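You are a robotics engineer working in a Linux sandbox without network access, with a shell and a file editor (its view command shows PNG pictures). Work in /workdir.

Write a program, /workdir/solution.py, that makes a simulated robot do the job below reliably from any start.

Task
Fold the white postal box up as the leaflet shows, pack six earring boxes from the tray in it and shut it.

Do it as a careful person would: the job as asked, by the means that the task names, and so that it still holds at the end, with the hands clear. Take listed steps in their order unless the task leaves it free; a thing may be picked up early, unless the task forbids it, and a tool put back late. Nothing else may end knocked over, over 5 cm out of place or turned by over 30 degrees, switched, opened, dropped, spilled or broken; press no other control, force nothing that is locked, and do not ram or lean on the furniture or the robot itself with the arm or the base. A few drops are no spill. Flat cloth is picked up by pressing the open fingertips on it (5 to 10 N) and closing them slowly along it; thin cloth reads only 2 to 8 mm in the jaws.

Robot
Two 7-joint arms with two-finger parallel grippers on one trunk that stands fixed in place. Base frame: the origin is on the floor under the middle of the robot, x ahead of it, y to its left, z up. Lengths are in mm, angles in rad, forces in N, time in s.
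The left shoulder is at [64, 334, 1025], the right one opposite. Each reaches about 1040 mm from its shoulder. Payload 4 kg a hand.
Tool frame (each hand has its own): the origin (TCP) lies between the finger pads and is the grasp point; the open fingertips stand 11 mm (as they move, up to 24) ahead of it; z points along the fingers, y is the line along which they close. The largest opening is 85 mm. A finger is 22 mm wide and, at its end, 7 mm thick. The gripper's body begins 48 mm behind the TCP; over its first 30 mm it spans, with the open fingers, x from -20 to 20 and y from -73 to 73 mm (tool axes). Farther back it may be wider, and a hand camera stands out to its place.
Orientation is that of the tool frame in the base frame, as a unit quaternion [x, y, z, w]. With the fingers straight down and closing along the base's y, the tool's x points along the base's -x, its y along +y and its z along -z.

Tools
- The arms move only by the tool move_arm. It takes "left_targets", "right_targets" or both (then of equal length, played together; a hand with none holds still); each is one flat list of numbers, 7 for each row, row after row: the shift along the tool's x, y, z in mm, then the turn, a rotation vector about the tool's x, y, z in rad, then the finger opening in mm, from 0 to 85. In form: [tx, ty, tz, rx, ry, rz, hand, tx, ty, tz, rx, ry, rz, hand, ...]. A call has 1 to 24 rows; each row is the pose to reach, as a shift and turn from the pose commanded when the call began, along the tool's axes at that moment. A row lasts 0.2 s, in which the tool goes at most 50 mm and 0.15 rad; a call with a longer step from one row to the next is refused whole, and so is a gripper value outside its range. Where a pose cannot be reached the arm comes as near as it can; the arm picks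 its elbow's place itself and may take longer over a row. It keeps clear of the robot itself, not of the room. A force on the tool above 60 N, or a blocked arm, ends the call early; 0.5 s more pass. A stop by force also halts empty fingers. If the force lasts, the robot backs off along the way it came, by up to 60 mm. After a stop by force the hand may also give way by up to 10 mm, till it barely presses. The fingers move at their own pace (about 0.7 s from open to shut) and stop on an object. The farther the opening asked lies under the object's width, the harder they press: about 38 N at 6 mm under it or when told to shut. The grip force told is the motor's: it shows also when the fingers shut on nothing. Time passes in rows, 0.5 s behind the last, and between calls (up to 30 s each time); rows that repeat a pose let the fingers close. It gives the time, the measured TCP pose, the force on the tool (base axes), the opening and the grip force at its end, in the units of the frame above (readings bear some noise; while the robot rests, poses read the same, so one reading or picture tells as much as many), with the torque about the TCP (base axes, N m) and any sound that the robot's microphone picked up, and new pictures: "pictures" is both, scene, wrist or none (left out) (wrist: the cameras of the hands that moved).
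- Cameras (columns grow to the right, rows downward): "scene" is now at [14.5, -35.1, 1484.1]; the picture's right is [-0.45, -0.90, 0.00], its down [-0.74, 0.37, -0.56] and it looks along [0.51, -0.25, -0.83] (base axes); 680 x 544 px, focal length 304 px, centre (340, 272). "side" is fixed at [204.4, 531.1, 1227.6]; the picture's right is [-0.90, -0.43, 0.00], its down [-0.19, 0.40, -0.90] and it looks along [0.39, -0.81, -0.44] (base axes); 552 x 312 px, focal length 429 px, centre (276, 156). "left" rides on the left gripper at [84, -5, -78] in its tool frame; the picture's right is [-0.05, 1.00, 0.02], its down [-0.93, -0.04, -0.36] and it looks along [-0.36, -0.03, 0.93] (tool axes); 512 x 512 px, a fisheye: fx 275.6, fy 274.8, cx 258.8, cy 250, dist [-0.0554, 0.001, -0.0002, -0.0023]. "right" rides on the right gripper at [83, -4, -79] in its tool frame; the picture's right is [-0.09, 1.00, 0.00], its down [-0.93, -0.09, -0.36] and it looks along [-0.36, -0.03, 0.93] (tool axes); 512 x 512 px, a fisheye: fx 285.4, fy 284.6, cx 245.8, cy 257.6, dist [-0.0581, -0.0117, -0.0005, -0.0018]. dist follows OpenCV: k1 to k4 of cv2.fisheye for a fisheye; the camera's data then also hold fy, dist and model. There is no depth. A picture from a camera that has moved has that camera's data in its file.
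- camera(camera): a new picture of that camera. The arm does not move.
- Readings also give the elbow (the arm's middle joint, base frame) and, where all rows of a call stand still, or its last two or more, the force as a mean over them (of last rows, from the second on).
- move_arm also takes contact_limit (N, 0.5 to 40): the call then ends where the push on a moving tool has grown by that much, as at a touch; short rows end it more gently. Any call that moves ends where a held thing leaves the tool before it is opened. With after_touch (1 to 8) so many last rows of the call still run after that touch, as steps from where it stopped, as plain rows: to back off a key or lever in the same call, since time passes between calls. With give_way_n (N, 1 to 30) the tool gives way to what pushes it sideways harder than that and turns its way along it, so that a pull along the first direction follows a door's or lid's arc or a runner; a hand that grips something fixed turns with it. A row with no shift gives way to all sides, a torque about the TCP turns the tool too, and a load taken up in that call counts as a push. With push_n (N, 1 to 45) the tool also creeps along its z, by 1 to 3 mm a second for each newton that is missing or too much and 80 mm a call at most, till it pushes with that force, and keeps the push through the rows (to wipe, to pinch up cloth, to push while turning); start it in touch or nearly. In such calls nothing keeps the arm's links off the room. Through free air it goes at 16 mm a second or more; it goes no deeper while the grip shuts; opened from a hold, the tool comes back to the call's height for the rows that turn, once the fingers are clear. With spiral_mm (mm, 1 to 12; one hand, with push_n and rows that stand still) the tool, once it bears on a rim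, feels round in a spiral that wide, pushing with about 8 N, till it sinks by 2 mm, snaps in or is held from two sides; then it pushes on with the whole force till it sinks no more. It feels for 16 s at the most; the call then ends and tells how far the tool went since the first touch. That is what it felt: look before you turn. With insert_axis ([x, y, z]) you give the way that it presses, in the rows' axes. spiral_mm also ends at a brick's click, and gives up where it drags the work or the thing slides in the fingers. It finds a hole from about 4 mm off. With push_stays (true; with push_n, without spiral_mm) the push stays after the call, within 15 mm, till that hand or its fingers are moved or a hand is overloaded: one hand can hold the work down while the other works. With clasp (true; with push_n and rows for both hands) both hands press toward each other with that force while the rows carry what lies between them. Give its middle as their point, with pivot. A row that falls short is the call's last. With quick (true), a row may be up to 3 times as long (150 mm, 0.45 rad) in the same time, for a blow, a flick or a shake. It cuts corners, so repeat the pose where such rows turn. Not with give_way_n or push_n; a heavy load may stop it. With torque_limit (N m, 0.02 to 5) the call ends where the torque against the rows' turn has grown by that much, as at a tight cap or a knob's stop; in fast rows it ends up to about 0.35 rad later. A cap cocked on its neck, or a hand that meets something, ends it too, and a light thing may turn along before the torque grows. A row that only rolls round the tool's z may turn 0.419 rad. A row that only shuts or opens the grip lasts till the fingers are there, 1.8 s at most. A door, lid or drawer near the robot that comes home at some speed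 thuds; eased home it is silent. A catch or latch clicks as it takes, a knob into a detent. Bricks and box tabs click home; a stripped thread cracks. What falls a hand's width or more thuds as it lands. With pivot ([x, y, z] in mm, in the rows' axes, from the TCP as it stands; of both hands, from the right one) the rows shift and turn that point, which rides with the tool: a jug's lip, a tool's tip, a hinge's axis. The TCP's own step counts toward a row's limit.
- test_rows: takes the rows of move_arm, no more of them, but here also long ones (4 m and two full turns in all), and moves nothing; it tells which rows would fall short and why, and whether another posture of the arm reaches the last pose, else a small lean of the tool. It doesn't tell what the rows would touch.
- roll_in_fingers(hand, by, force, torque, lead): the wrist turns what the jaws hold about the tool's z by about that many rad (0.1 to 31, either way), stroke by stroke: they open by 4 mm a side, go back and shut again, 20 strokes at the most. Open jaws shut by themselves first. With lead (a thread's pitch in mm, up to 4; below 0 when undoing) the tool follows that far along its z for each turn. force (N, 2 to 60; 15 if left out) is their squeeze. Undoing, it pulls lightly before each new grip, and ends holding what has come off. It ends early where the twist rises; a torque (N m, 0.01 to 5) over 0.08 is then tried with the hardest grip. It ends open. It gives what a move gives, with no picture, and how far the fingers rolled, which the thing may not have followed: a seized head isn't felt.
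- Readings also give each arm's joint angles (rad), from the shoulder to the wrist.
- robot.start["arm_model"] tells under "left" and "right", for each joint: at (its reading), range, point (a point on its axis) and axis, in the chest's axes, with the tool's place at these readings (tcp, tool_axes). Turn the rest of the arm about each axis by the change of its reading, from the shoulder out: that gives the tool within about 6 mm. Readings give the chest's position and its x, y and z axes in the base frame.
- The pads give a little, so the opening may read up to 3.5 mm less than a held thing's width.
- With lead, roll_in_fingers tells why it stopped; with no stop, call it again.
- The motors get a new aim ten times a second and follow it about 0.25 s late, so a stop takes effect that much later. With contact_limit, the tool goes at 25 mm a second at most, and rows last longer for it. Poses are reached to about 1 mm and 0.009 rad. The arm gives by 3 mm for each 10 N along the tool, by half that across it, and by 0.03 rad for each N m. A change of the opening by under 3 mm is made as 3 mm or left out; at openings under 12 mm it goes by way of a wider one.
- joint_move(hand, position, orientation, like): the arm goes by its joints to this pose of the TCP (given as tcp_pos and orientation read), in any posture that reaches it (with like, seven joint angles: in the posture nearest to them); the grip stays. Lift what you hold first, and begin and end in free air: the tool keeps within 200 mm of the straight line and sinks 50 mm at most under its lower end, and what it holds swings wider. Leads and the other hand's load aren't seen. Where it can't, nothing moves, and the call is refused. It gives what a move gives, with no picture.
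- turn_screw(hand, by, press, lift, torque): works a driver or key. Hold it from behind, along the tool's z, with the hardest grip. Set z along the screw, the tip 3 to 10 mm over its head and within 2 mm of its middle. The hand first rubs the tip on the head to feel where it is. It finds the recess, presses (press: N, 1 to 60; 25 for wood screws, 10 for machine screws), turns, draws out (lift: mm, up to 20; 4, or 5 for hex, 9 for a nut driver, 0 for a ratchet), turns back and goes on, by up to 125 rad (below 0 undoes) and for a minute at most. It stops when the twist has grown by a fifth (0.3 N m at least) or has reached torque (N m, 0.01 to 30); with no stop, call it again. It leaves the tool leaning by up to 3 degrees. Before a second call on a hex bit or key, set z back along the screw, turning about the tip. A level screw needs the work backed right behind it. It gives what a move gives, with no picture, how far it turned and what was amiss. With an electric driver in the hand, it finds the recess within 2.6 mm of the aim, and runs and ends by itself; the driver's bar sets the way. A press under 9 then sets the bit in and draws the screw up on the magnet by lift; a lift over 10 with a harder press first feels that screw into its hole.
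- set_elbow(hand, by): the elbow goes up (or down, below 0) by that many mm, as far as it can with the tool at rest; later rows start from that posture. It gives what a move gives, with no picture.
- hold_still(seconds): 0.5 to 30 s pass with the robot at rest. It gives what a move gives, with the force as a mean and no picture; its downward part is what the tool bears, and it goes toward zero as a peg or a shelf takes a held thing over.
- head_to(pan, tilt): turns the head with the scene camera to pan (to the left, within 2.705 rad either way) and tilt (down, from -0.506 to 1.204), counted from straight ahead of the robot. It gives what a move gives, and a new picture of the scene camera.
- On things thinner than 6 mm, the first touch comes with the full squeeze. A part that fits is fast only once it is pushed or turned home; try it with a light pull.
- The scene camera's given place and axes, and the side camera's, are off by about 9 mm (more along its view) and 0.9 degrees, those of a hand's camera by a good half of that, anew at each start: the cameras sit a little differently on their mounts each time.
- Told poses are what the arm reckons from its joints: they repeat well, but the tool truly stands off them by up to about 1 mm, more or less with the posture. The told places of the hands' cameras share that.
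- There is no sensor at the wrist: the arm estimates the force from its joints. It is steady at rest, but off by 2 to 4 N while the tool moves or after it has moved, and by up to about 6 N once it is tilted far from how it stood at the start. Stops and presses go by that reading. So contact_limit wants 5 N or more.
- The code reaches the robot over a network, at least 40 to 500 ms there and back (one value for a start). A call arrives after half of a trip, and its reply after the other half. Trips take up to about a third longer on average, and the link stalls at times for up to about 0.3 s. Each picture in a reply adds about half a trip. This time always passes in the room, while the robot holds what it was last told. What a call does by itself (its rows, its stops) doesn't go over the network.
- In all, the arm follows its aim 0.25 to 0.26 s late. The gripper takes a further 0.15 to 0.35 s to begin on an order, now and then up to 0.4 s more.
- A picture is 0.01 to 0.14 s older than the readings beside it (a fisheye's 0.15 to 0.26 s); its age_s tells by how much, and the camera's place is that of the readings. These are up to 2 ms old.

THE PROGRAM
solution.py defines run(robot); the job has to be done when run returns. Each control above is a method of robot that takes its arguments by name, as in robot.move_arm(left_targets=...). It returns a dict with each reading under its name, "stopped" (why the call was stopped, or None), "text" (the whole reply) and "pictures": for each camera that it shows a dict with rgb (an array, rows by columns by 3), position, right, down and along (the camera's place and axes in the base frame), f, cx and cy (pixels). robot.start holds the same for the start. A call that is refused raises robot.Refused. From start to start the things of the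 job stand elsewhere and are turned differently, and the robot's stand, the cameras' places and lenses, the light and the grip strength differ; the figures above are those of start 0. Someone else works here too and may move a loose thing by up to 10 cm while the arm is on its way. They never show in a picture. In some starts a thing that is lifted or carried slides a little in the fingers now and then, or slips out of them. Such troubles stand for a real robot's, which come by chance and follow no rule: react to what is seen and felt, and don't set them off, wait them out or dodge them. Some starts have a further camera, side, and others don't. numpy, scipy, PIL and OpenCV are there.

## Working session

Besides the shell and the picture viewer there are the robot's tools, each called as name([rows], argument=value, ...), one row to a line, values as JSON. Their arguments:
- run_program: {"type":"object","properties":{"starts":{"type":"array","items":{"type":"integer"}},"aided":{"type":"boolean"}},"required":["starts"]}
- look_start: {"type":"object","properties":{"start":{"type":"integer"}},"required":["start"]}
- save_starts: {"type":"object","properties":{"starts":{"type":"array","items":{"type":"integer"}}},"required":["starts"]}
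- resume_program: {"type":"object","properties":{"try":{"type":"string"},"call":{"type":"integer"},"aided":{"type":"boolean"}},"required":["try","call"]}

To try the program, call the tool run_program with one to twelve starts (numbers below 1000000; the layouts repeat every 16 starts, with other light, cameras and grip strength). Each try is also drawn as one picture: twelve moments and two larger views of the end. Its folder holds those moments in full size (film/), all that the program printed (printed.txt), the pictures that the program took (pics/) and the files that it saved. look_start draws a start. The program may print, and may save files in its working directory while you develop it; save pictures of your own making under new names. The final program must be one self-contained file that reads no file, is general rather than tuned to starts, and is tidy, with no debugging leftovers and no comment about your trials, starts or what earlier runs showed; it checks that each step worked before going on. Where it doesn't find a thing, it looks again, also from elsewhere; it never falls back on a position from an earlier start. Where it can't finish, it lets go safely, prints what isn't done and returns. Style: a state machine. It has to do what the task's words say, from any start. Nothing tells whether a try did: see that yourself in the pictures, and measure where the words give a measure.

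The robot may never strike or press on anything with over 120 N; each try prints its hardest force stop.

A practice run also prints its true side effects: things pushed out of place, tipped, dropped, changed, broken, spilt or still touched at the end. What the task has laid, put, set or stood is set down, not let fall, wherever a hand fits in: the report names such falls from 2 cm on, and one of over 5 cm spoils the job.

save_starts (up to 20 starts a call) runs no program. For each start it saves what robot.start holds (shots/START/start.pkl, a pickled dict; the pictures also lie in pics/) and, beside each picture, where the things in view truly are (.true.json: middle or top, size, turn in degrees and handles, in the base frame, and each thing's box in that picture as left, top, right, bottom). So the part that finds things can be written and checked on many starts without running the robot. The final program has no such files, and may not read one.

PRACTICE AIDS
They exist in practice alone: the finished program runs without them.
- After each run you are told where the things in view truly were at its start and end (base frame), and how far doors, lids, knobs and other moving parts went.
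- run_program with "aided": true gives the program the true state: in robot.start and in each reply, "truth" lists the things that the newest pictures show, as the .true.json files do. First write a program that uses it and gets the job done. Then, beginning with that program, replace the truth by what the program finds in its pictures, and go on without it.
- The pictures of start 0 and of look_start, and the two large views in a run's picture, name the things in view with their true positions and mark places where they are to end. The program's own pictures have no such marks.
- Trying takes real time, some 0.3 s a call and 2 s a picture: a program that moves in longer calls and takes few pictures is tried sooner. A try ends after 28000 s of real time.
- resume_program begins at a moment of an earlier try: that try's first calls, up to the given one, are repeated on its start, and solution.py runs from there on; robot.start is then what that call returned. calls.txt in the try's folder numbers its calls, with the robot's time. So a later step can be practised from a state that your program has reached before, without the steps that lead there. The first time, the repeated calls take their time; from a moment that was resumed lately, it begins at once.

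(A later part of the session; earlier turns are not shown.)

```bash
cd /workdir/dev; sed -n 1,440p p5_job.py
```

```text
# ---------------------------------------------------------------- the job

PLACE = {'x': 20, 'y': 20, 'yaw': 5}
END = {'front': -1, 'back': 1}
MIDDLE = 57.  # u of the blank's middle
TRAVEL = 160.  # height at which the hands pass over the things on the table
BERTHS = [(29, 50, 180), (29, -50, 180), (-16, 50, 180), (-16, -50, 180), (-23, 0, -90), (32, 0, -90)]  # u, v, azimuth
CARRY = 45.  # height at which a case passes over the front wall
HEAD_VIEWS = (0, 0.98), (-0.5, 0.9), (0.5, 0.9)
STEPS = ['find_blank', 'calibrate', 'fold_first_side', 'fold_second_side', 'fold_front_ears', 'raise_front', 'roll_front',
         'lock_front', 'fold_back_ears', 'raise_back', 'fold_far_wing', 'fold_near_wing', 'fold_tuck', 'pick_case',
         'place_case', 'shut_lid', 'check_lid']
SHUT = {'back': 87, 'lid': 93, 'tuck': 87, 'left wing': 95, 'right wing': 95, 'left back ear': 92, 'right back ear': 92}
SPRUNG = [{'back': back, 'lid': lid, 'tuck': 55} for back, lid in ((40, 5), (50, 25), (52, 45))]
TRIES = 5


@dataclasses.dataclass
class Flap:
    """A part of the blank that one hand folds up from the table."""
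    name: str
    crease: tuple  # the point of its crease at which the hand works
    out: float  # the way in which it lies from there
    length: float
    gap: float  # the opening of the hand
    bite: float  # how far the hand is aimed into its cut edge

    def spots(self):
        """Where the fingers and the hand's camera need room."""
        return [(*(self.crease + (self.length + d) * toward(self.out) + k * toward(self.out + 90)), 20, edge)
                for d, width, edge in ((6, 30, 10), (28, 30, OVERHANG), (70, 45, OVERHANG), (125, 45, OVERHANG))
                for k in (-width, 0, width)]

    def behind(self, angle, r, press=0., up=0.):
        """The point of its outer face at r from the crease, as (outward, up)."""
        return r * cos(angle) + CARD / 2 * sin(angle) - press, CARD / 2 * (1 - cos(angle)) + r * sin(angle) + up


SIDES = {side: Flap(side + ' side', (0, 91.5 * s), 90 * s, 37, 50, 10) for side, s in SIGN.items()}
WINGS = {side: Flap(side + ' wing', (180, 88 * s), 90 * s, 26.5, 40, 11) for side, s in SIGN.items()}
FRONT = Flap('front', (-69, 0), 180, 79.2, 40, 6.5)
LID_SPOTS = (WINGS['left'].spots() + WINGS['right'].spots()
             + [(u, s * v, room, OVERHANG) for s in (1, -1)
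                for u, v, room in ((-95, 15, 20), (256, 135, 35), (264, 70, 18), (300, 25, 25))])


def front_chain(front, top, inner, r, off):
    """The point of the inner wall at r from its crease and off its middle plane, as (outward, up)."""
    point, angle = np.array([0, CARD / 2]), 0
    for length, fold in ((37, front), (6, top), (r, inner)):
        angle += fold
        point = point + length * toward(angle)
    return point + off * toward(angle - 90)


def both(part, value):
    return {f'{side} {part}': value for side in HANDS}


class Job:
    def __init__(self, robot):
        self.robot, self.arms = robot, Arms(robot)
        self.box, self.table, self.mounts, self.sights = None, None, {}, {}
        self.whites, self.first, self.source, self.berth, self.taken = {}, None, None, None, None
        self.others, self.fallen = [], None
        self.packed, self.state, self.failed, self.failures = 0, STEPS[0], None, collections.Counter()

    # ---- looking

    def view(self, camera):
        arms = self.arms
        arms.wait(0.5)
        arms.take(self.robot.camera(camera=camera))
        solids = [solid for hand in HANDS for solid in
                  hand_solids(*arms.tool(hand), arms.gap(hand), None if hand == camera else arms.reply[hand + '_elbow'])]
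        view = View(arms.reply['pictures'][camera], camera, self.mounts.get(camera), solids)
        if camera in HANDS:
            tcp, R = arms.tool(camera)
            self.sights[camera] = (view.eye - tcp) @ R, view.R @ [0, -sin(22), cos(22)] @ R
        return view

    def find_box(self, guesses, yaws, free, enough):
        """Look round with the head till enough of the box's outline is seen."""
        for pan, tilt in HEAD_VIEWS:
            self.robot.head_to(pan=pan, tilt=tilt)
            view = self.view('scene')
            box, _ = max((search_box(guess, view, yaws) for guess in guesses), key=lambda found: found[1])
            box, share = fit_box(box, [view], free, spans=(5, 3, 2.5))
            self.note('found', share=share)
            if share > enough:
                self.box = box
                return
        raise Trouble('the box is not in sight')

    def expect(self, changes):
        self.box = self.box.changed(changes)

    def enough(self):
        """The share of the outline that a hand's camera has to find; less once the head has looked too."""
        return 0.2 if self.failures[self.state] else 0.32

    def confirm(self, hand):
        """A last look from where the hand is, before it touches the box."""
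        box, share = fit_box(self.box, [self.view(hand)], {'x': 3, 'y': 3, 'yaw': 1, **self.box.walls(3)}, spans=(12, 6, 4))
        moved = np.linalg.norm(box.at(0, 0) - self.box.at(0, 0))
        self.note('confirm', share=share, moved=moved)
        if share < self.enough() or moved > 8:
            raise Trouble('the box has moved')
        self.expect({name: box[name] for name in PLACE})

    def look_down(self, hand, point, distance, azimuth=0):
        """A picture with the point in the middle of the part that the fingers leave free."""
        arms, (eye, sight) = self.arms, self.sights[hand]
        R = attitude(azimuth, 0, 0)
        tips = point + R @ (finger_reach(85) * Z - eye - distance * sight)
        arms.over(hand, np.r_[tips, azimuth, 0, 0, 85], self.clear())
        return self.view(hand)

    def inspect(self, hand, creases, point=(0, 0), distance=290):
        """Look down on the box: where it is, and how far these creases (name: least and most angle) are folded."""
        self.rise(hand)
        self.aside(OTHER[hand])
        failures = self.failures[self.state]
        view = self.look_down(hand, self.box.at(*(point + 35 * bool(failures) * toward(110 * failures))), distance)
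        fits = []
        for box in self.box.stances():
            box, _ = fit_box(box, [view], {**PLACE, **box.walls(1.5), **dict.fromkeys(creases, 3)}, spans=(16, 8, 4))
            if creases:
                box = read_creases(box, view, self.table, creases)
            fits.append(fit_box(box, [view], {**PLACE, **dict.fromkeys(creases, 0.5)}, spans=(8, 4, 2.5)))
        box, share = max(fits, key=lambda fit: fit[1])
        self.note('inspect', shares=[round(fit[1], 2) for fit in fits], angles={name: box[name] for name in creases})
        if share < self.enough():
            raise Trouble('the box is not as expected')
        self.box = box
        return view

    def require(self, name, least, most):
        if not least <= self.box[name] <= most:
            raise Trouble(f'the {name} stands at {self.box[name]:.0f} degrees')

    def map_table(self):
        self.aside(*HANDS)
        self.robot.head_to(pan=HEAD_VIEWS[0][0], tilt=HEAD_VIEWS[0][1])
        self.table = Table(self.view('scene'), self.box)

    # ---- moving about the box

    def pose(self, hand, point, azimuth, lean=(0, 0), gap=0., box=None):
        """A hand's pose from its values in the box's axes."""
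        box = box or self.box
        at = box.at(*point)
        return np.r_[at, self.arms.azimuth(hand, at, azimuth + box['yaw']), turn(Z, box['yaw'])[:2, :2] @ lean, gap]

    def clear(self):
        return self.box['z'] + max(TRAVEL, self.box.height() + 30)

    def aside(self, *hands):
        self.arms.aside(*hands, z=self.clear())

    def rise(self, hand):
        self.arms.rise(hand, self.clear())

    def reach(self, hand, pose, height=None, look=False):
        """Go to the pose from above."""
        self.arms.over(hand, pose, self.box['z'] + height if height else self.clear())
        if look:
            point = self.box.local(pose[:3])
            self.arms.glide({hand: changed(pose, z=max(pose[2], self.box['z'] + 90))})
            self.confirm(hand)
            pose = np.r_[self.box.at(*point), pose[3:]]
        self.arms.settle(hand, pose)

    def hold(self, hand, point, away):
        """Hold the card down at this point, with the hand leaning away from the work and toward its own side."""
        own = 90 * SIGN[hand] - self.box['yaw']
        self.reach(hand, self.pose(hand, (*point, 13), own, 20 * unit(0.4 * toward(away) + toward(own))), look=True)
        self.note('elbow', hand, at=np.array(self.arms.reply[hand + '_elbow']))
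        self.arms.raise_elbow(hand)  # out of the other arm's way
        self.note('elbow', hand, at=np.array(self.arms.reply[hand + '_elbow']), q=np.array(self.arms.reply[hand + '_joint angles']))
        self.arms.press(hand)
        self.note('hold', hand)

    def pinch(self, hand, point, azimuth, thickness):
        """Take a wall between the fingers."""
        self.reach(hand, self.pose(hand, point, azimuth, gap=34), look=True)
        self.arms.grip(hand, 0)
        self.note('pinch', hand)
        if abs(self.arms.gap(hand) - thickness) > 0.7 * thickness:
            raise Trouble('the wall is not between the fingers')

    def make_room(self, spots):
        """Slide the box by a standing wall to where it lies handy and these spots round it have room."""
        self.map_table()
        outline = [(u, v, 18, OVERHANG) for u, v in self.box.footprint()] + [(0, 0, 0, 100)]
        start = self.box['x'], self.box['y'], 90 + wrap(self.box['yaw'] - 90)
        goal = self.table.best_place(outline + spots)
        self.note('room', now=self.table.cost(start, outline + spots), best=self.table.cost(goal, outline + spots), goal=goal)
        if self.table.cost(start, outline + spots) < self.table.cost(goal, outline + spots) + 60:
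            return
        self.set_upright()
        boxes = [self.box.changed(dict(zip(PLACE, place))) for place in self.table.way(start, goal, outline)]

        def way(hand, point, azimuth, _):
            return [self.pose(hand, point + Z / 2, azimuth, box=box) for box in boxes]

        grips = [(hand, (*SIDES[self.first].crease, 12), azimuth, CARD) for hand in HANDS for azimuth in (0, 180)]
        grip = min(grips, key=lambda grip: sum(self.arms.strain(grip[0], pose) + abs(pose[3]) / 100 for pose in way(*grip)))
        if self.box['front'] > 80:
            grip = 'right', (-66, 0, 24 if self.berth else 12), -90, 3 * CARD
        self.pinch(*grip)
        self.arms.move(grip[0], way(*grip), step=16, swing=5)
        self.box = boxes[-1]
        self.note('slid', grip[0])
        self.arms.grip(grip[0], 34)
        self.inspect(grip[0], {}, (40, 0))
        if np.linalg.norm(self.box.at(0, 0)[:2] - goal[:2]) > 10 or abs(self.box['yaw'] - goal[2]) > 6:
            raise Trouble('the box has not come along')

    # ---- folding

    def against(self, hand, flap, points):
        """Poses with the flanks of both fingers at these points (outward, up) from the flap's crease."""
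        return [self.pose(hand, (*(flap.crease + (d + 11) * toward(flap.out)), w), flap.out, gap=flap.gap) for d, w in points]

    def lift(self, hand, flap):
        """Press against the flap's cut edge and take it up by friction to 60 degrees."""
        arms, length, bite = self.arms, flap.length, flap.bite
        if self.box[flap.name] > 25:
            self.reach(hand, self.against(hand, flap, [flap.behind(self.box[flap.name], length, -10, -10)])[0])
            return
        self.reach(hand, self.against(hand, flap, [(length + 6, 7)])[0])
        arms.move(hand, self.against(hand, flap, [(length + 5, -2), (length - 5, -2)]), step=4)
        outward = toward(flap.out + self.box['yaw'])
        off = np.clip(arms.give(hand)[:2] @ outward - 5, -4, 4)
        self.note('edge', hand, off=off)
        self.expect({'x': self.box['x'] + off * outward[0], 'y': self.box['y'] + off * outward[1]})
        first = math.degrees(12 / length)
        loosen = [flap.behind(a, length, bite * cos(a), -0.6 * bite * sin(a)) for a in (first / 2, first, first, first / 2)]
        arms.move(hand, self.against(hand, flap, [(length - bite, -2)] * 2 + loosen + [(length + 4, 5)]), step=4)
        self.note('first', hand)
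        arc = [flap.behind(a, length, np.interp(a, (10, 25), (bite, 0.7 * bite)) * cos(a), -4 * sin(a))
               for a in (10, 20, 30, 45, 60)]
        arms.move(hand, self.against(hand, flap, [(length + 4, -1)] + [(length - bite, -1)] * 2 + arc), step=4 + length / 30)
        self.note('lift', hand)
        if arms.give(hand)[2] > 6:
            raise Trouble(f'the {flap.name} is jammed')

    def overfold(self, hand, flap, top):
        """Fold the lifted flap far over and keep it there, so that it springs back to upright."""
        r = 0.76 * flap.length
        way = [flap.behind(75, flap.length, 2, -7), flap.behind(90, r, 2)]
        way += [flap.behind(a, r - 5 * cos(a), 2 * sin(a), 1.5 * cos(a)) for a in np.linspace(105, top, 6)]
        self.arms.move(hand, self.against(hand, flap, way), step=5)
        self.note('top', hand)
        self.arms.wait(10)
        way = [flap.behind(a, r) for a in (140, 120, 100)] + [flap.behind(90, r, -22)]
        self.arms.move(hand, self.against(hand, flap, way), step=10)
        self.expect({flap.name: 0.58 * top})
        self.note('rest', hand)

    def side_strain(self, side, hand):
        flap = SIDES[side]
        pose = self.against(hand, flap, [(flap.length, 0)])[0]
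        across = max(0, -SIGN[hand] * sin(pose[3]) - 0.2)
        return self.arms.strain(hand, pose) + 100 * across + abs(pose[3] - self.arms.outward(hand, pose)) / 100

    def fold_side(self, side):
        flap = SIDES[side]
        hand = min(HANDS, key=lambda hand: self.side_strain(side, hand))
        self.note('side', side=side, hand=hand)
        self.aside(hand)
        apart = SIGN[hand] * sin(self.box['yaw'])
        flap = dataclasses.replace(flap, crease=(20 * apart, flap.crease[1]))
        self.hold(OTHER[hand], (-40 * apart, -40 * SIGN[side]), -flap.out)
        self.lift(hand, flap)
        self.overfold(hand, flap, 161 + 2 * self.failures[self.state])
        ears = [side + ' front ear', side + ' back ear']
        self.expect(dict.fromkeys(ears, -30))
        self.inspect(hand, {flap.name: (0, 115), **dict.fromkeys(ears, (-50, 15))}, (0, 40 * SIGN[side]))
        self.require(flap.name, 82, 112)

    def fold_ear(self, hand, side, end):
        """Swing an ear far in with the shut fingers."""
        su, sv = END[end], SIGN[side]

        def behind(angle, r, clear=0.):
            normal = toward(90 - angle)
            u, v = (66, 91.5) + r * toward(-angle) + (CARD / 2 + clear) * normal + (11, 7) * np.tanh(4 * normal)
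            return self.pose(hand, (su * u, sv * v, 14), 90 - 90 * su)

        name = f'{side} {end} ear'
        if self.box[name] >= 80:
            return
        self.reach(hand, behind(-55, 36, 8), height=70)
        self.arms.move(hand, [behind(a, np.interp(a, (60, 110), (38, 26))) for a in np.linspace(-55, 157, 20)], step=10)
        self.note('ear top', hand)
        self.arms.wait(10)
        self.arms.move(hand, [behind(a, 30, 3) for a in range(140, 50, -20)], step=20)
        self.expect({name: 94})
        self.note('ear rest', hand)

    def right_side(self, hand, side):
        """Set a side that has been drawn aside upright again, by a pinch."""
        self.reach(hand, self.pose(hand, (-38, SIDES[side].crease[1], 14), 180, gap=34), height=70)
        self.arms.grip(hand, 0)
        self.note('nudge', hand)
        self.arms.grip(hand, 20)
        self.note('nudged', hand)

    def check_ears(self, hand, end):
        self.inspect(hand, {**both('side', (60, 105)), **both(end + ' ear', (-45, 115))}, (30 * END[end], 0))
        for side in HANDS:
            self.require(side + ' side', 82, 112)
            self.require(f'{side} {end} ear', 80, 120)

    def corner(self, hand, point, lean, gap):
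        """The pose with the fingers' corners that face the box's middle at this point (u, w)."""
        u, w = point + 11 * SIGN[hand] * toward(-lean)
        return self.pose(hand, (u, 0, w), 90 - 90 * SIGN[hand], (lean, 0), gap)

    def on_lid(self, back, rise, r=95, lean=35, off=0):
        """The left hand's pose on the lid's outer face, at r from its crease."""
        off += CARD / 2 + max(0, 22 * sin(lean - rise))
        point = (69, CARD / 2) + 37 * toward(back) + r * toward(180 - rise) + off * toward(90 - rise)
        return self.corner('left', point, lean, 50)

    def tuck_in(self, first):
        """With the left hand on the lid at this rise, the right guides the flap in; then the left presses the lid home."""
        arms = self.arms

        def at_tuck(*points):
            return [self.corner('right', np.array(point), -3, 50) for point in points]

        arms.move('right', at_tuck((-130, 90), (-100, 56)), step=20)
        for rise, u in ((first, -55.5), (9, -52), (9, -49), (9, -46)):
            arms.move('left', self.on_lid(90, rise), step=5)
            self.note('low', 'left', 'right')
            arms.move('right', at_tuck((-80, 56), (-72, 52), (-65, 47), (u, 43.5)), step=4)
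            self.note('pushed', 'left', 'right')
            arms.move('left', [self.on_lid(90, angle) for angle in np.linspace(rise, 5, 4)], step=3)
            self.note('in', 'left', 'right')
            arms.move('right', at_tuck((-85, 50)), step=5)
            self.note('freed', 'left', 'right')
            if arms.give('left')[2] < 7.5:
                arms.move('left', [self.on_lid(90, 0), self.on_lid(90, 0, off=-1)], step=3)
                self.note('shut', 'left', 'right')
                return
        raise Trouble('the flap does not go in')

    def set_upright(self):
        """Press the floor back down if the box rests on its open lid."""
        if self.box['on lid']:
            angles = np.linspace(self.box['back'] + 20, -4, 8)
            way = [self.pose('right', (69 - 60 * cos(a) + 8 * sin(a), 0, 6 + 60 * sin(a)), -90, (0.2 * a, 0)) for a in angles]
            self.aside('left')
            self.reach('right', way[0], look=True)
            self.arms.move('right', way, step=6)
            self.note('untipped', 'right')
            self.expect({'on lid': 0})
            self.inspect_lid('right')
            if self.box['on lid']:
                raise Trouble('the box does not stay upright')

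    def inspect_lid(self, hand, creases=()):
        return self.inspect(hand, {'back': (0, 70), **dict(creases)}, (130, 0), 330)

    def fold_wing(self, side):
        """The right hand presses the open lid to the table, which tips the box up, and the left folds the wing."""
        flap, s, arms = WINGS[side], SIGN[side], self.arms
        self.make_room(LID_SPOTS)
        way = [self.pose('right', (69 + 85 * cos(a) - 8 * sin(a), -35 * s, 12 + 85 * sin(a)), 0, (-28, 0))
               for a in np.linspace(10 if self.box['on lid'] else self.box['back'] + 20, 2, 8)]
        self.reach('right', way[0], look=True)
        arms.move('right', way, step=10)
        arms.press('right')
        self.note('tipped', 'right')
        self.expect({'on lid': 1})
        self.lift('left', flap)
        self.overfold('left', flap, 163 + 3 * self.failures[self.state])
        self.inspect_lid('left', {flap.name: (0, 120)})
        self.require(flap.name, 90, 125)

    def set_down(self, pose):
        """Lower the held case at this pose till it stands, and let go."""
        arms = self.arms
        arms.over('right', pose, self.box['z'] + CARRY + self.taken[1])
        height = arms.touch_down('right', self.box['z'] - 5)
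        self.note('down', 'right')
        if height > self.box['z'] + TRAY_FLOOR + self.taken[1] + 11 and pose is not self.taken[0]:
            raise Trouble('something lies where the earring box should go')
        arms.move('right', changed(arms.aim['right'], z=height + 0.3))
        arms.grip('right', CASE_SIDE + 6)
        self.taken = None
        arms.move('right', changed(arms.aim['right'], z=self.box['z'] + 50), step=15)

    def holds_case(self, play=4):
        return abs(self.arms.gap('right') - CASE_SIDE) < play and self.arms.reply['right_grip_force'] > 5

    def cases_in(self, view, point, reach):
        return find_cases(view, self.whites[view.name], self.box['z'] + TRAY_FLOOR + CASE_HEIGHT, square(point, reach))

    def cases_show(self):
        return bool(self.cases_in(self.view('scene'), self.box.at(0, 0), 130))

    def in_box(self, case):
        return (np.abs(self.box.local([*case[:2], 0])[:2]) < (62, 88)).all()

    def easiest(self, view, wanted, cases):
        """The wanted case with most room for the fingers and a free way, with the hand's azimuth in place of its yaw."""
        def bother(grip):
            others = [case for case in cases if np.linalg.norm(case[:2] - grip[:2]) > 1]
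            prints, beyond = finger_prints(grip, grip[2] + 90), finger_prints(grip, grip[2] + 90, (36, 41))
            rim = np.maximum(0, (tint(view.from_above(self.box['z'] + TRAY_RIM, beyond[None])[0]) - self.whites['right'])[..., 0])
            way = np.linspace(grip[:2], self.box.at(0, 0)[:2], 30)
            return (max(0, 4 - clearance(prints, others)) + max(0, 10 - self.box.from_walls(prints)) + 10 * rim.mean()
                    + max(0, 1 - clearance(way, others) / 20) + abs(grip[2] - self.box['yaw'] + 150) / 200)

        return min((np.r_[case[:2], wrap(case[2], 45) + quarter] for case in wanted for quarter in (-90, 0)), key=bother)

    def find_askew(self):
        """Look at the fallen case from four sides; gives its middle and axes, or nothing if it lies flat and free."""
        white, top, grid = self.whites['right'], self.box['z'] + TRAY_FLOOR + CASE_HEIGHT, square(self.fallen, 220)
        blue, _ = stray_map(self.look_down('right', np.r_[self.fallen, top], 300), white, top, grid, self.others)
        point = grid.reshape(-1, 2)[cv2.GaussianBlur(blue * (self.table.inland(grid) > 0), (0, 0), 12).argmax()]
        views = [self.look_down('right', np.r_[point + off * toward(azimuth + 90), top], 240, azimuth)
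                 for azimuth in (45, -45) for off in (130, -130)]
        with open('fallen.pkl', 'ab') as f: pickle.dump((self.robot.n, white, self.box.values, point, self.others), f)  # dev
        middle, R, misfit = fit_fallen(views, white, self.box, point, self.others)
        self.note('fallen', point=self.box.local([*point, top]), middle=self.box.local(middle), tilt=math.degrees(math.acos(R[2, 2])), misfit=misfit)
        if misfit > 0.6:
            raise Trouble('the fallen earring box is not in sight')
        return (middle, R) if middle[2] > top - 4 or R[2, 2] < cos(12) else None

    def lay_flat(self, middle, R):
        """Take up a case that lies in any way, and lay it on a bare spot of the table."""
        arms, hand = self.arms, 'right'

        def bother(grip):
            walls = self.box.from_walls(finger_prints(grip, grip[2] + 90, (26, 34)))
```

```bash
cd /workdir/dev; sed -n 441,875p p5_job.py
```

```text
            return max(0, 7 - walls) + 20 * abs(toward(grip[2] + 90) @ R[:2, 2]) + np.linalg.norm(grip[:2] - middle[:2]) / 4

        azimuths = [wrap(bearing(axis) - 45, 90) - 45 for axis in R.T[:2]]
        grip = min((np.r_[middle[:2] + off * toward(a), a] for a in azimuths for off in range(-9, 10)), key=bother)
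        self.reach(hand, np.r_[grip[:2], middle[2] + 32, grip[2], 0, 0, CASE_SIDE + 13])
        height = arms.lower(hand, max(middle[2] - 7, self.box['z'] + TRAY_RIM))
        arms.move(hand, changed(arms.aim[hand], z=height + 1.5))
        arms.grip(hand, CASE_SIDE - 3.5)
        self.note('gripped', hand, force=arms.reply['right_grip_force'])
        if not self.holds_case():
            raise Trouble('the fallen earring box is not between the fingers')
        tilt = 30 + wrap(bearing([R[2, 2], R[:2, 2] @ toward(grip[2])]) - 30, 90)
        self.source = self.table.bare_spot(self.box)
        self.taken = np.r_[self.source, self.box['z'], 90, 0, -np.clip(tilt, -20, 50), arms.aim[hand][6]], 30
        self.note('lay', tilt=tilt, at=self.source)
        arms.shift(hand, 50 * Z, step=10)
        if not self.holds_case():
            raise Trouble('the fallen earring box has slipped out again')
        self.set_down(self.taken[0])

    # ---- the states; each gives the name of the next

    def find_blank(self):
        self.let_go()
        guesses = [Box(x=500, z=self.arms.shoulder['left'][2] - drop) for drop in (240, 280, 320)]
        self.find_box(guesses, range(0, 360, 4), {**PLACE, 'z': 30}, 0.5)
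        return 'calibrate'

    def calibrate(self):
        arms, views = self.arms, []
        middle = self.box.at(MIDDLE, 0)
        for hand in HANDS:
            for azimuth, height in ((-150, 150), (-40, 210), (70, 150)):
                azimuth = arms.azimuth(hand, middle, SIGN[hand] * azimuth)
                arms.glide({hand: [np.r_[middle[:2] - 40 * toward(azimuth), middle[2] + height, azimuth, 0, 0, 85]] * 2})
                views.append(self.view(hand))
            arms.glide({hand: np.r_[middle + 50 * Z, azimuth, 0, 0, 0]})
            z = arms.touch_down(hand, middle[2] - 50) - CARD
            self.aside(hand)
        yaws = self.box['yaw'] + np.arange(-4, 5, 2)
        box, _ = max((search_box(self.box.changed({'z': z}), view, yaws) for view in views[1::3]), key=lambda found: found[1])
        self.box, share = fit_box(box, views, PLACE, spans=(24, 12, 6, 3, 2.5), remount=True)
        if share < 0.55:
            raise Trouble('the cameras do not agree on where the blank lies')
        scene = self.view('scene')
        fit_box(self.box, [scene], {}, spans=(10, 5, 2.5), remount=True)
        self.mounts = {view.name: view.mount for view in views + [scene]}
        for view in views + [scene]:
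            rgb, seen = view.from_above(z, square(self.box.at(MIDDLE, 0), 60, 2))
            self.whites[view.name] = np.median(tint(rgb)[seen], 0)
        self.note('calibrated', share=share)
        return 'fold_first_side'

    def fold_first_side(self):
        self.map_table()
        place = [self.box[name] for name in PLACE]
        self.first = min(HANDS, key=lambda side: self.table.crowding(place, SIDES[side].spots()).max()
                         + min(self.side_strain(side, hand) for hand in HANDS) - self.box[side + ' side'])
        self.fold_side(self.first)
        return 'fold_second_side'

    def fold_second_side(self):
        self.make_room(FRONT.spots()[:6] + SIDES[OTHER[self.first]].spots())
        self.fold_side(OTHER[self.first])
        return 'fold_front_ears'

    def fold_front_ears(self):
        self.make_room(FRONT.spots()[:6])
        self.aside('right')
        self.hold('left', (50, 0), 0)
        for side in HANDS:
            self.fold_ear('right', side, 'front')
            self.right_side('right', side)
        self.check_ears('right', 'front')
        return 'raise_front'

    def raise_front(self):
        self.make_room(FRONT.spots()[:6])
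        self.aside('right')
        self.hold('left', (50, 0), 0)
        self.lift('right', FRONT)
        way = [(75, 78.5, 2, -10), (88, 62, 2), (88, 62, 2), (70, 78.5, 0, -20), (45, 78.5, -15, -10)]
        self.arms.move('right', self.against('right', FRONT, [FRONT.behind(*point) for point in way]), step=7)
        self.note('front', 'right')
        self.expect({'front': 42})
        self.inspect('right', {'front': (0, 70), 'inner': (0, 60), **both('side', (70, 105))}, (-70, 0))
        self.require('front', 28, 100)
        return 'roll_front'

    def roll_front(self):
        """One finger backs the front wall while the other draws the inner wall over the ears and down."""
        arms, hand = self.arms, 'right'

        def between(outer, inner):
            (d, w), span = np.mean([outer, inner], 0), np.subtract(outer, inner)
            return self.pose(hand, (-69 - d, 0, w), -90, (bearing(span), 0), np.linalg.norm(span))

        def rolled(front, top, inner, tilt, r, press, gap=None):
            if self.box['top'] > top:  # already creased
                top, tilt, r = self.box['top'], 30, 26
            inner = max(inner, self.box['inner'])
            point = front_chain(front, top, inner, r, CARD / 2 - press)
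            if 180 - front - top - inner > tilt:
                point = point + 7 * toward(-tilt)
            return between(point + (gap or (2.5 - point[0]) / cos(tilt)) * toward(-tilt), point)

        def follow(*way):
            for pose in way:
                arms.move(hand, [pose] * 4, step=5)
                self.note('rolling', hand, gap=pose[6])

        self.aside(hand)
        self.hold('left', (50, 0), 0)
        if self.failures[self.state]:
            for side in HANDS:
                self.right_side(hand, side)
        self.reach(hand, rolled(self.box['front'], 0, 0, 30, 36, -14, 38))
        follow(rolled(60, 6, 4, 36, 31, 0, 38), rolled(78, 10, 6, 44, 30, 0, 38), rolled(91, 14, 8, 50, 30, 0, 38),
               rolled(90, 40, 10, 38, 30, 2, 38), rolled(83, 72, 10, 28, 23, 2, 38), rolled(85, 95, 12, 20, 23, 2))
        self.note('half rolled', hand)
        if arms.gap(hand) > 40:
            raise Trouble('the finger has slid off the inner wall')
        self.expect({'top': 50})
        if arms.give(hand)[2] > 9:
            raise Trouble('the inner wall is caught')
        follow(rolled(88, 94, 35, 15, 24, 2), between((2.5, 11), (-23, 14.5)), between((2.5, -2), (-23, -2)))
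        self.expect({'inner': 35})
        for pull in (0, 2, 4):
            follow(between((2, 2), (-17, 2)), between((3 + pull, 5), (pull - 11, 5)), between((4 + pull, 5), (pull - 5, 5)))
            arms.grip(hand, 0)
            self.note('rolled', hand, force=arms.reply['right_grip_force'])
            if arms.gap(hand) < 11.5:
                break
        if not 7 < arms.gap(hand) < 14:
            raise Trouble('the inner wall has not come over')
        arms.grip(hand, 30)
        self.expect({'front': 90, 'top': 90, 'inner': 90, 'left front ear': 90, 'right front ear': 90})
        return 'lock_front'

    def lock_front(self):
        """Press the rolled wall down till both its tabs have clicked into the floor."""
        arms, hand = self.arms, 'right'
        self.rise('left')
        for v in (0, 50, -50):
            self.reach(hand, self.pose(hand, (-64, v, 50), -90), height=70)
            arms.move(hand, self.pose(hand, (-64, v, 29), -90), step=2)
            self.note('locked', hand, clicks=arms.clicks)
            if arms.clicks >= 2:
                break
        self.inspect(hand, {'front': (40, 100)}, (-30, 0))
        self.require('front', 78, 100)
        if arms.clicks < 2:
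            raise Trouble('the tabs have not clicked home')
        self.expect({'front': 90})
        return 'fold_back_ears'

    def fold_back_ears(self):
        self.make_room(LID_SPOTS)
        self.aside('left')
        self.hold('right', (-25, 0), 180)
        for side in HANDS:
            self.fold_ear('left', side, 'back')
        self.check_ears('left', 'back')
        return 'raise_back'

    def raise_back(self):
        """The right hand tilts the box, so that the left gets under the lid's end and folds the back wall up by it."""
        arms, most = self.arms, 30

        def tilted(point, tilt):
            return turn(Z, tilt)[:2, :2] @ np.add(point, (70.5, 0)) + (-70.5, tilt / 8)

        def holding(tilt):
            u, w = tilted((-66, 12), tilt)
            return self.pose('right', (u, 0, w), -90, (-tilt, 0))

        def under(tilt, back, lean, off=0):
            end = tilted(np.add((69, CARD / 2), 195 * toward(back) + CARD / 2 * toward(back - 90)), tilt)
            return self.corner('left', end - 16 * toward(90 - lean) + off * toward(-lean), lean, 40)

        self.make_room(LID_SPOTS)
        self.pinch('right', (-66, 0, 12), -90, 3 * CARD)
        back = max(0, self.box['back'])
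        most = max(0, most - back)
        self.reach('left', under(most, back, 30, 30))
        arms.move('right', [holding(tilt) for tilt in np.linspace(0, most, 6)], swing=3)
        arms.move('left', under(most, back, 30, 4), step=10)
        self.note('tilted', 'right', 'left')
        shares = np.linspace(0.125, 1, 8)
        arms.together({'right': [holding(most * (1 - k)) for k in shares],
                       'left': [under(most * (1 - k), back + (46 - back) * k, 30 - 8 * k) for k in shares]}, swing=2.3)
        self.note('level', 'right', 'left')
        arms.move('left', [under(0, angle, 20) for angle in (55, 65, 75, 85, 95, 103)], step=12)
        self.note('back top', 'right', 'left')
        arms.wait(2)
        arms.move('left', [under(0, angle, 20) for angle in (90, 75, 60, 45, 38)] + [under(0, 38, 20, 20)], step=20)
        arms.grip('right', 34)
        self.expect({'back': 42})
        self.inspect_lid('left', {'lid': (-5, 30)})
        self.require('back', 30, 70)
        return 'fold_far_wing'

    def fold_far_wing(self):
        self.fold_wing('right')
        return 'fold_near_wing'

    def fold_near_wing(self):
        self.fold_wing('left')
        return 'fold_tuck'

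    def fold_tuck(self):
        """Bend the lid's flap square only, so that it keeps the spring that holds the lid shut."""
        def holding(lowered, tuck, gap=0, off=0):
            box = self.box.changed({'back': self.box['back'] - lowered, 'tuck': tuck})
            angle = box['back'] + box['lid'] + max(tuck, 15)
            return self.pose('left', box.local(box.point('tuck', 241 + off, 0)), -90, (90 - angle, 0), gap)

        self.set_upright()
        self.make_room(LID_SPOTS)
        self.aside('right')
        arms, tuck = self.arms, self.box['tuck']
        self.reach('left', holding(0, tuck, 40, 45), look=True)
        arms.move('left', holding(0, tuck, 40), step=15)
        arms.grip('left', 0)
        self.note('tuck held', 'left')
        if arms.gap('left') < CARD / 3:
            raise Trouble('the flap is not between the fingers')
        arms.move('left', [holding(18 * k, tuck + (92 - tuck) * k) for k in np.linspace(0.1, 1, 10)], swing=4)
        self.note('tuck top', 'left')
        arms.wait(10)
        arms.move('left', [holding(18 * k, 55 + 37 * k) for k in (0.75, 0.5, 0.25, 0)], swing=4)
        arms.grip('left', 30)
        self.expect({'tuck': 55})
        self.inspect_lid('left', {'tuck': (0, 100)})
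        self.require('tuck', 42, 90)
        return 'pick_case'

    def pick_case(self):
        """Count the packed cases; while some are missing, take up one that lies astray or one from the tray."""
        arms, hand = self.arms, 'right'
        self.set_upright()
        view = self.inspect(hand, {})
        cases = self.cases_in(view, self.box.at(0, 0), 130)
        inside = [case for case in cases if self.in_box(case)]
        berths = np.array([self.box.at(*berth[:2])[:2] for berth in BERTHS])
        wanted = [case for case in inside if np.linalg.norm(berths - case[:2], axis=1).min() > 8]
        free = [berth for berth, at in zip(BERTHS, berths) if clearance(at[None], inside) > -10]
        self.note('count', inside=[np.r_[self.box.local([*c[:2], 0])[:2], wrap(c[2] - self.box['yaw'], 45)].round().tolist() for c in inside])
        if len(inside) > self.packed:
            self.packed = len(inside)
            self.failures.clear()
        if not free:
            return 'shut_lid'
        if not wanted:
            view, cases = self.find_source()
            wanted = cases
        grip = self.easiest(view, wanted, cases)
        others = [case for case in cases + inside if np.linalg.norm(case[:2] - grip[:2]) > 1]
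        self.berth = max(free, key=lambda berth: min(21, clearance(self.box.at(*berth[:2])[None, :2], others)))
        top = self.box['z'] + TRAY_FLOOR + CASE_HEIGHT
        self.reach(hand, np.r_[grip[:2], top + 45, grip[2], 0, 0, CASE_SIDE + 11])
        case, misfit = fit_case(self.view(hand), self.whites[hand], top, grip, others)
        self.note('case', grip=grip, case=case, misfit=misfit)
        if misfit > 0.3 or np.linalg.norm(case[:2] - grip[:2]) > 8:
            raise Trouble('the earring box has moved')
        grip += np.r_[case[:2] - grip[:2], wrap(case[2] - grip[2], 45)] / 2
        arms.settle(hand, np.r_[grip[:2], top + 6, grip[2], 0, 0, CASE_SIDE + 11])
        ground = arms.touch_down(hand, self.box['z'] - 5)
        self.note('ground', hand)
        if ground > top - 5:
            raise Trouble('the fingers do not get beside the earring box')
        for z in (ground + 1.5, self.box['z'] + TRAY_RIM + 1.5):  # the lower grip may take in the tray's rim
            arms.move(hand, changed(arms.aim[hand], z=z))
            arms.grip(hand, CASE_SIDE - 3.5)
            self.note('gripped', hand, force=arms.reply['right_grip_force'])
            if self.holds_case(1.3):
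                self.others = others
                self.taken = arms.aim[hand], max(1.5, z - self.box['z'] - TRAY_FLOOR)
                return 'place_case'
            arms.grip(hand, CASE_SIDE + 11)
        raise Trouble('the earring box is not between the fingers')

    def find_source(self):
        """A view of the cases that are still to be packed, and their places."""
        for pan, tilt in ((None, None), *HEAD_VIEWS):
            if pan is not None:
                self.aside(*HANDS)
                self.robot.head_to(pan=pan, tilt=tilt)
                cases = [case for case in self.cases_in(self.view('scene'), self.box.at(-150, 0), 400) if not self.in_box(case)]
                self.source = min(cases, key=lambda case: np.abs(cases - case)[:, :2].sum(), default=None)
            if self.source is not None:
                view = self.look_down('right', np.r_[self.source[:2], self.box['z']], 290)
                cases = [case for case in self.cases_in(view, self.source, 170) if not self.in_box(case)]
                if cases:
                    self.source = np.mean(cases, 0)
                    return view, cases
        raise Trouble('no earring box is in sight')

    def place_case(self):
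        arms, hand = self.arms, 'right'

        def above():
            return self.pose(hand, (*self.berth[:2], CARRY + self.taken[1]), self.berth[2], gap=arms.aim[hand][6])

        arms.move(hand, changed(arms.aim[hand], z=above()[2]), step=15)
        arms.move(hand, above(), step=30)
        self.note('carried', hand, force=arms.reply['right_grip_force'])
        if not self.holds_case(1.3):
            self.fallen = (self.taken[0] + above())[:2] / 2
            raise Trouble('the earring box has slipped out')
        self.confirm(hand)
        arms.settle(hand, above())
        self.set_down(above())
        return 'pick_case'

    def fetch_fallen(self):
        """Unless the case that has slipped out lies flat and free, take it up and lay it on the table."""
        askew = self.find_askew()
        if askew:
            self.lay_flat(*askew)
            if self.find_askew():
                raise Trouble('the fallen earring box does not lie flat')
        self.fallen = None
        return 'pick_case'

    def shut_lid(self):
        """The left hand swings the lid over while the right holds the box, then guides the flap in behind the front wall."""
        arms, on_lid = self.arms, self.on_lid

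        def holding(v, gap, off=0):
            return self.pose('right', (-22 - off * sin(45), v, 29 + off * cos(45)), 0, (-45, 0), gap)

        self.make_room(LID_SPOTS)
        self.inspect_lid('right', {'lid': (-5, 80)})
        v = min((91.5, -91.5), key=lambda v: arms.strain('right', holding(v, 0)))
        self.reach('right', holding(v, 25, 60), look=True)
        arms.move('right', holding(v, 25), step=15)
        arms.grip('right', 0)
        self.note('side held', 'right')
        if not 0.3 * CARD < arms.gap('right') < 2 * CARD:
            raise Trouble('the wall is not between the fingers')
        arms.shift('right', -3 * Z)
        back, rise = self.box['back'], self.box.lid_rise()
        behind = on_lid(back, rise, 122, 20, 20)
        self.reach('left', behind + np.r_[20 * toward(self.box['yaw']), np.zeros(5)])
        way = [(65, 110, 112, 25), (90, 80, 110), (90, 60, 100), (90, 42, 98)]
        arms.move('left', [behind] + [on_lid(*point) for point in way if point[1] < rise], step=8)
        self.note('half', 'left', 'right')
        arms.grip('right', 20)
        arms.glide({'right': holding(v, 20, 70)})
        self.tuck_in(19)
        self.expect(SHUT)
        return 'check_lid'

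    def check_lid(self):
        """See that the lid stays down with the hands clear; press it home once more if it is just ajar."""
        self.aside(*HANDS)
        self.arms.wait(10)
        if self.cases_show():
            raise Trouble('the lid has sprung open')
        self.inspect('right', {'lid': (30, 100)}, (0, -60))
        rise = self.box.lid_rise()
        if rise < 5:
            return 'done'
        if rise < 20:
            self.aside('right')
            self.reach('left', self.on_lid(90, 30), look=True)
            self.tuck_in(9)
        raise Trouble(f'the lid stands open by {rise:.0f} degrees')

    def let_go(self):
        """Put down what is held, and draw both hands back."""
        arms = self.arms
        if self.taken and self.holds_case():
            self.set_down(self.taken[0])
        self.taken = None
        for hand in sorted(HANDS, key=arms.gap, reverse=True):
            arms.aim[hand] = arms.measured(hand)
            if self.box and arms.aim[hand][2] < self.clear() - 5:
                if arms.reply[hand + '_grip_force'] > 5 and arms.gap(hand) > 1:
                    arms.grip(hand, min(85, arms.gap(hand) + 15))
                arms.shift(hand, -50 * arms.tool(hand)[1][:, 2], step=10)
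        arms.aside(*HANDS, z=self.clear() if self.box else 0)

    def recover(self):
        """Find the box anew, and go back to the step that failed."""
        self.let_go()
        shutting = self.failed in ('shut_lid', 'check_lid')
        shapes = self.box.stances()
        if shutting:
            shapes = [self.box.changed(shape) for shape in (SPRUNG if self.cases_show() else [SHUT])]
        free = {**PLACE, **{name: 4 for name in ('front', 'back', 'lid') if 0 < shapes[0][name] < 80}}
        self.find_box(shapes, self.box['yaw'] + np.arange(-48, 49, 4), free, 0.35)
        if shutting:
            return 'check_lid' if self.box.lid_rise() < 20 else 'shut_lid'
        if self.failed == 'lock_front' and self.box['front'] < 78:
            self.expect({'top': 50, 'inner': 45})
            return 'roll_front'
        if self.failed in ('pick_case', 'place_case'):
            if np.linalg.norm(self.box.at(0, 0) - shapes[0].at(0, 0)) > 15:
                self.make_room(LID_SPOTS)
            return 'fetch_fallen' if self.fallen is not None and self.failures[self.failed] < TRIES - 1 else 'pick_case'
        return self.failed

    def note(self, *a, **k):
        pass

    def run(self):
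        while self.state != 'done':
            self.note('STATE', name=self.state)
            try:
                self.state = getattr(self, self.state)()
            except (Trouble, self.robot.Refused) as trouble:
                print(f'{self.state}: {trouble}')
                self.note('TROUBLE', text=str(trouble))
                if self.state in STEPS:
                    self.failed = self.state
                self.failures[self.failed] += 1
                if self.failures[self.failed] == TRIES:
                    return self.give_up()
                self.state = 'recover' if self.table else 'find_blank'
        self.note('STATE', name=self.state)
        print('The box is folded, packed with six earring boxes and shut.')

    def give_up(self):
        try:
            self.let_go()
        except (Trouble, self.robot.Refused) as trouble:
            print(f'The hands may not be clear: {trouble}')
        left = STEPS[STEPS.index(self.failed):]
        print(f'Not done: {", ".join(left).replace("_", " ")}. {self.packed} of six earring boxes are packed.')


def run(robot):
    Job(robot).run()
```

```bash
cd /workdir/dev; cat d_wrap.py; cat fl.sh lg.sh pm.py
```

```text
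# ================= development wrapper
import zlib, pickle, time as _time, traceback
np.set_printoptions(suppress=True, precision=1, linewidth=250)
SHORT = {'front wall': 'front', 'wall top': 'top', 'inner wall': 'inner', 'back wall': 'back', 'lid flap': 'tuck', 'left lid wing': 'left wing', 'right lid wing': 'right wing'}
ABBR = lambda k: k if ' ' not in k else ''.join(w[0] for w in k.split())
def log(*a):
    with open('log.txt', 'a') as f: print(*a, file=f)
def fmt(v):
    if isinstance(v, (float, np.floating)): return f'{v:.2f}' if abs(v) < 2 else f'{v:.1f}'
    if isinstance(v, dict): return '{' + ' '.join(f'{ABBR(k)}={fmt(x)}' for k, x in v.items()) + '}'
    return str(v)
class Counting:
    def __init__(s, robot): s.r, s.n, s.q = robot, 0, {}
    def __getattr__(s, name):
        f = getattr(s.r, name)
        if name in ('start', 'Refused'): return f
        def call(**k):
            s.n += 1
            r = f(**k)
            extra = [l[:170] for l in r['text'].split('\n') if not l.startswith(('time', 'left_', 'right_', 'chest', 'head', 'left joints', 'right joints', 'picture', 'Picture')) and 'changed by as much' not in l and 'stops so far' not in l and name != 'camera']
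            if name == 'joint_move': log(f'  #{s.n} unwind', k['hand'], s.q.get(k['hand']), np.array(r[k['hand'] + '_joint angles']), np.array(r[k['hand'] + '_tcp_pos']) - k['position'])
            for h in HANDS:
                if h + '_joint angles' in r:
                    s.q[h] = q = np.array(r[h + '_joint angles'])
                    m = np.minimum([3.05, 2.2, 3.05, 2.53, 3.05, 2.04, 3.05] - np.abs(q), [9, 9, 9, q[3], 9, 9, 9])
                    if m.min() < 0.15 and name == 'move_arm': log(f'  #{s.n} limit', h, q)
            if extra: log(f'  #{s.n} note:', extra)
            return r
        return call
def true_box(reply):
    T = {}
    for t in reply.get('truth', []):
        if t['name'] == 'white postal box': T.update(x=t['centre'][0], y=t['centre'][1], z=t['foot_top_z'][0], yaw=t['yaw'] + 90, tip=t['tilt'])
        elif 'now' in t and t['name'].startswith('white'): T[SHORT.get(t['name'][17:], t['name'][17:])] = t['now']
    return T
class DevJob(Job):
    def __init__(s, robot):
        super().__init__(Counting(robot))
        s.seen = {}
    def view(s, camera):
        v = super().view(camera)
        for t in s.arms.reply.get('truth', []):
            if t['name'] == 'tray': s.tray = t
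        cs = [t for t in s.arms.reply.get('truth', []) if t['name'] == 'earring box']
        s.loose = [np.array(t['centre'][:2]) for t in cs]
        odd = s.box and [(s.box.local(t['centre']).round().tolist(), t['tilt']) for t in cs if t['tilt'] > 3 or t['centre'][2] > s.box['z'] + 20]
        if odd and camera == 'right' and s.table: log(f'  #{s.robot.n} odd', odd)
        if KEEP:
            pic = dict(v.data); pic['rgb'] = cv2.imencode('.png', np.asarray(pic['rgb']))[1]
            with open('views.pkl', 'ab') as f:
                pickle.dump(dict(n=s.robot.n, name=camera, pic=pic, hands=v.hands, mount=v.mount, box=s.box and s.box.values, truth=s.arms.reply.get('truth'), state=getattr(s, 'state', '')), f)
        return v
    def place_case(s):
        if not DROPS or DROPS[0][0] > s.packed: return super().place_case()
        _, kind, a, b, az = DROPS.pop(0); A = s.arms
        pose = s.pose('right', (a, b, CARRY + s.taken[1]), az, gap=A.aim['right'][6])
        if kind == 'tray':
            t = s.tray; pose[:2] = t['centre'][:2] + turn(Z, t['yaw'] % 180)[:2, :2] @ (a, b)
        if kind == 'case':
            pose[:2] = np.add(max((c for c in s.loose if np.linalg.norm(c - A.aim['right'][:2]) > 20 and c[1] < s.tray['centre'][1] + 80), key=lambda c: c[1]), (a, b))
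        A.move('right', changed(A.aim['right'], z=pose[2]), step=15); A.move('right', pose, step=30); A.grip('right', 50)
        s.note('dropped', kind=kind, a=a); s.fallen = (s.taken[0][:2] + s.box.at(*s.berth[:2])[:2]) / 2; s.failures.clear()
        raise Trouble('forced drop')
    def note(s, tag, *hands, **k):
        A = s.arms
        t = f'#{s.robot.n} t={A.reply["time"]:.0f} {tag} ' + ' '.join(f'{a}={fmt(b)}' for a, b in k.items())
        for h in hands:
            t += f' | {h[0]} {s.box.local(A.measured(h)[:3])} e={A.give(h)} f={A.force(h)} g={A.gap(h)}'
        if tag == 'STATE': t += ' Q ' + ' '.join(str(np.array(A.reply[h + '_joint angles'])) for h in HANDS)
        T = true_box(A.reply)
        if 'x' in T and s.box and not hands:
            c = s.box.point('floor', 0, 0)
            t += f' ERR {c[0] - T["x"]:.1f},{c[1] - T["y"]:.1f},{wrap(s.box["yaw"] - T["yaw"]):.1f}'
        new = {a: b for a, b in T.items() if abs(b - s.seen.get(a, 0)) > 0.9}
        s.seen.update(new)
        log(t + (' || ' + fmt(new) if new else ''))
        if tag == 'TROUBLE':
            log('   at', [(f.name, f.lineno) for f in traceback.extract_tb(__import__('sys').exc_info()[2])][1:])
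            s.nt = getattr(s, 'nt', 0) + 1
            if s.nt > MAXT: raise SystemExit
        if tag in PEEK: s.view(PEEK[tag]); s.note('peek')
        if tag == 'STATE':
            with open('states.txt', 'a') as f:
                print(s.robot.n, k['name'], pickle.dumps({a: (b.values if isinstance(b, Box) else b) for a, b in vars(s).items() if a not in ('robot', 'arms', 'seen', 'table')} | {'edge': s.table and s.table.edge, 'space': s.table and zlib.compress(pickle.dumps(s.table.space.astype(np.int16)))} | {'aim': A.aim, 'clicks': A.clicks}).hex(), file=f)
            if k['name'] == STOP: raise SystemExit
def run(robot):
    job = DevJob(robot)
    try:
        if RESUME:
            rec = RESUME[min(RESUME, key=lambda t: abs(t - robot.start['time']))]; job.robot.n = rec[2]
            d = pickle.loads(bytes.fromhex(rec[1]))
            job.arms.aim = d.pop('aim'); job.box = Box(**d.pop('box'))
            job.table = Table.__new__(Table); job.table.edge = d.pop('edge'); sp = d.pop('space'); job.table.space = sp and pickle.loads(zlib.decompress(sp)).astype(float)
            d.pop('table', None); job.arms.clicks = d.pop('clicks', 0)
            vars(job).update(d)
            job.state = rec[0]; job.run()
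        else:
            job.run()
    except SystemExit:
        pass
    except Exception:
        log('FAIL', traceback.format_exc().strip().split('\n')[-1], [(f.name, f.lineno) for f in traceback.extract_tb(__import__('sys').exc_info()[2])][2:])
#!/bin/bash
/workdir/dev/lg.sh $1 'odd|dropped|fallen p|lay|TROUBLE|FAIL|note|count' 200 | grep -v 'forced drop' | sed -E 's/ ERR.*//; s/count inside=.*/count/' | awk '{k=$0; sub(/^ *#[0-9]+/,"",k); if (k!=p) print; p=k}' | head -${2:-60}
#!/bin/bash
# lg.sh RUNPREFIX [grep pattern] [width] [from call] [to call]
cd /workdir/runs
for d in $(ls -d $1 $1_* 2>/dev/null | sort -V); do echo "== $d"; awk -v a=${4:-0} -v b=${5:-99999} '{if (match($0,/#[0-9]+/)) n=substr($0,RSTART+1,RLENGTH-1)+0; if (n>=a && n<=b) print}' $d/log.txt | grep -E "${2:-.}" | sed -E 's/ t=[0-9]+//; s/\.0\b//g; s/\[ +/[/g; s/ +/ /g; s/\. /  /g; s/\.\]/]/g; s/ +/ /g' | cut -c1-${3:-170}; done
#!/usr/bin/env python3
"""pm.py RUN n... [RUN n...] -> /tmp/m.png (pictures of pics/)"""
import sys, glob
sys.path=[p for p in sys.path if not p.endswith('/dev')]
from PIL import Image, ImageDraw
items=[];run=None
for a in sys.argv[1:]:
    if '_' in a: run=a
    else: items.append((run,int(a)))
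C=min(4,len(items))
W=Image.new('RGB',(C*380,((len(items)+C-1)//C)*320))
for i,(run,n) in enumerate(items):
    f=glob.glob(f'/workdir/runs/{run}/pics/{n:03d}_*.png')[0]
    im=Image.open(f).convert('RGB')
    im=(im.crop((20,40,492,438)) if 'scene' not in f else im.crop((180,80,560,400))).resize((380,320))
    ImageDraw.Draw(im).text((4,4),f'{run} {n}',fill='yellow')
    W.paste(im,(380*(i%C),320*(i//C)))
W.save('/tmp/m.png')
```

```bash
cd /workdir/dev; ./build.py --resume 081_start216 place_case 4 --stop shut_lid --maxt 12 --drops "(4,'box',-10,25,-60),(4,'box',-58,50,-90),(4,'box',6,48,-120),(4,'box',-68,-30,-125)"
```

```text
081_start216 resume at call 475
```

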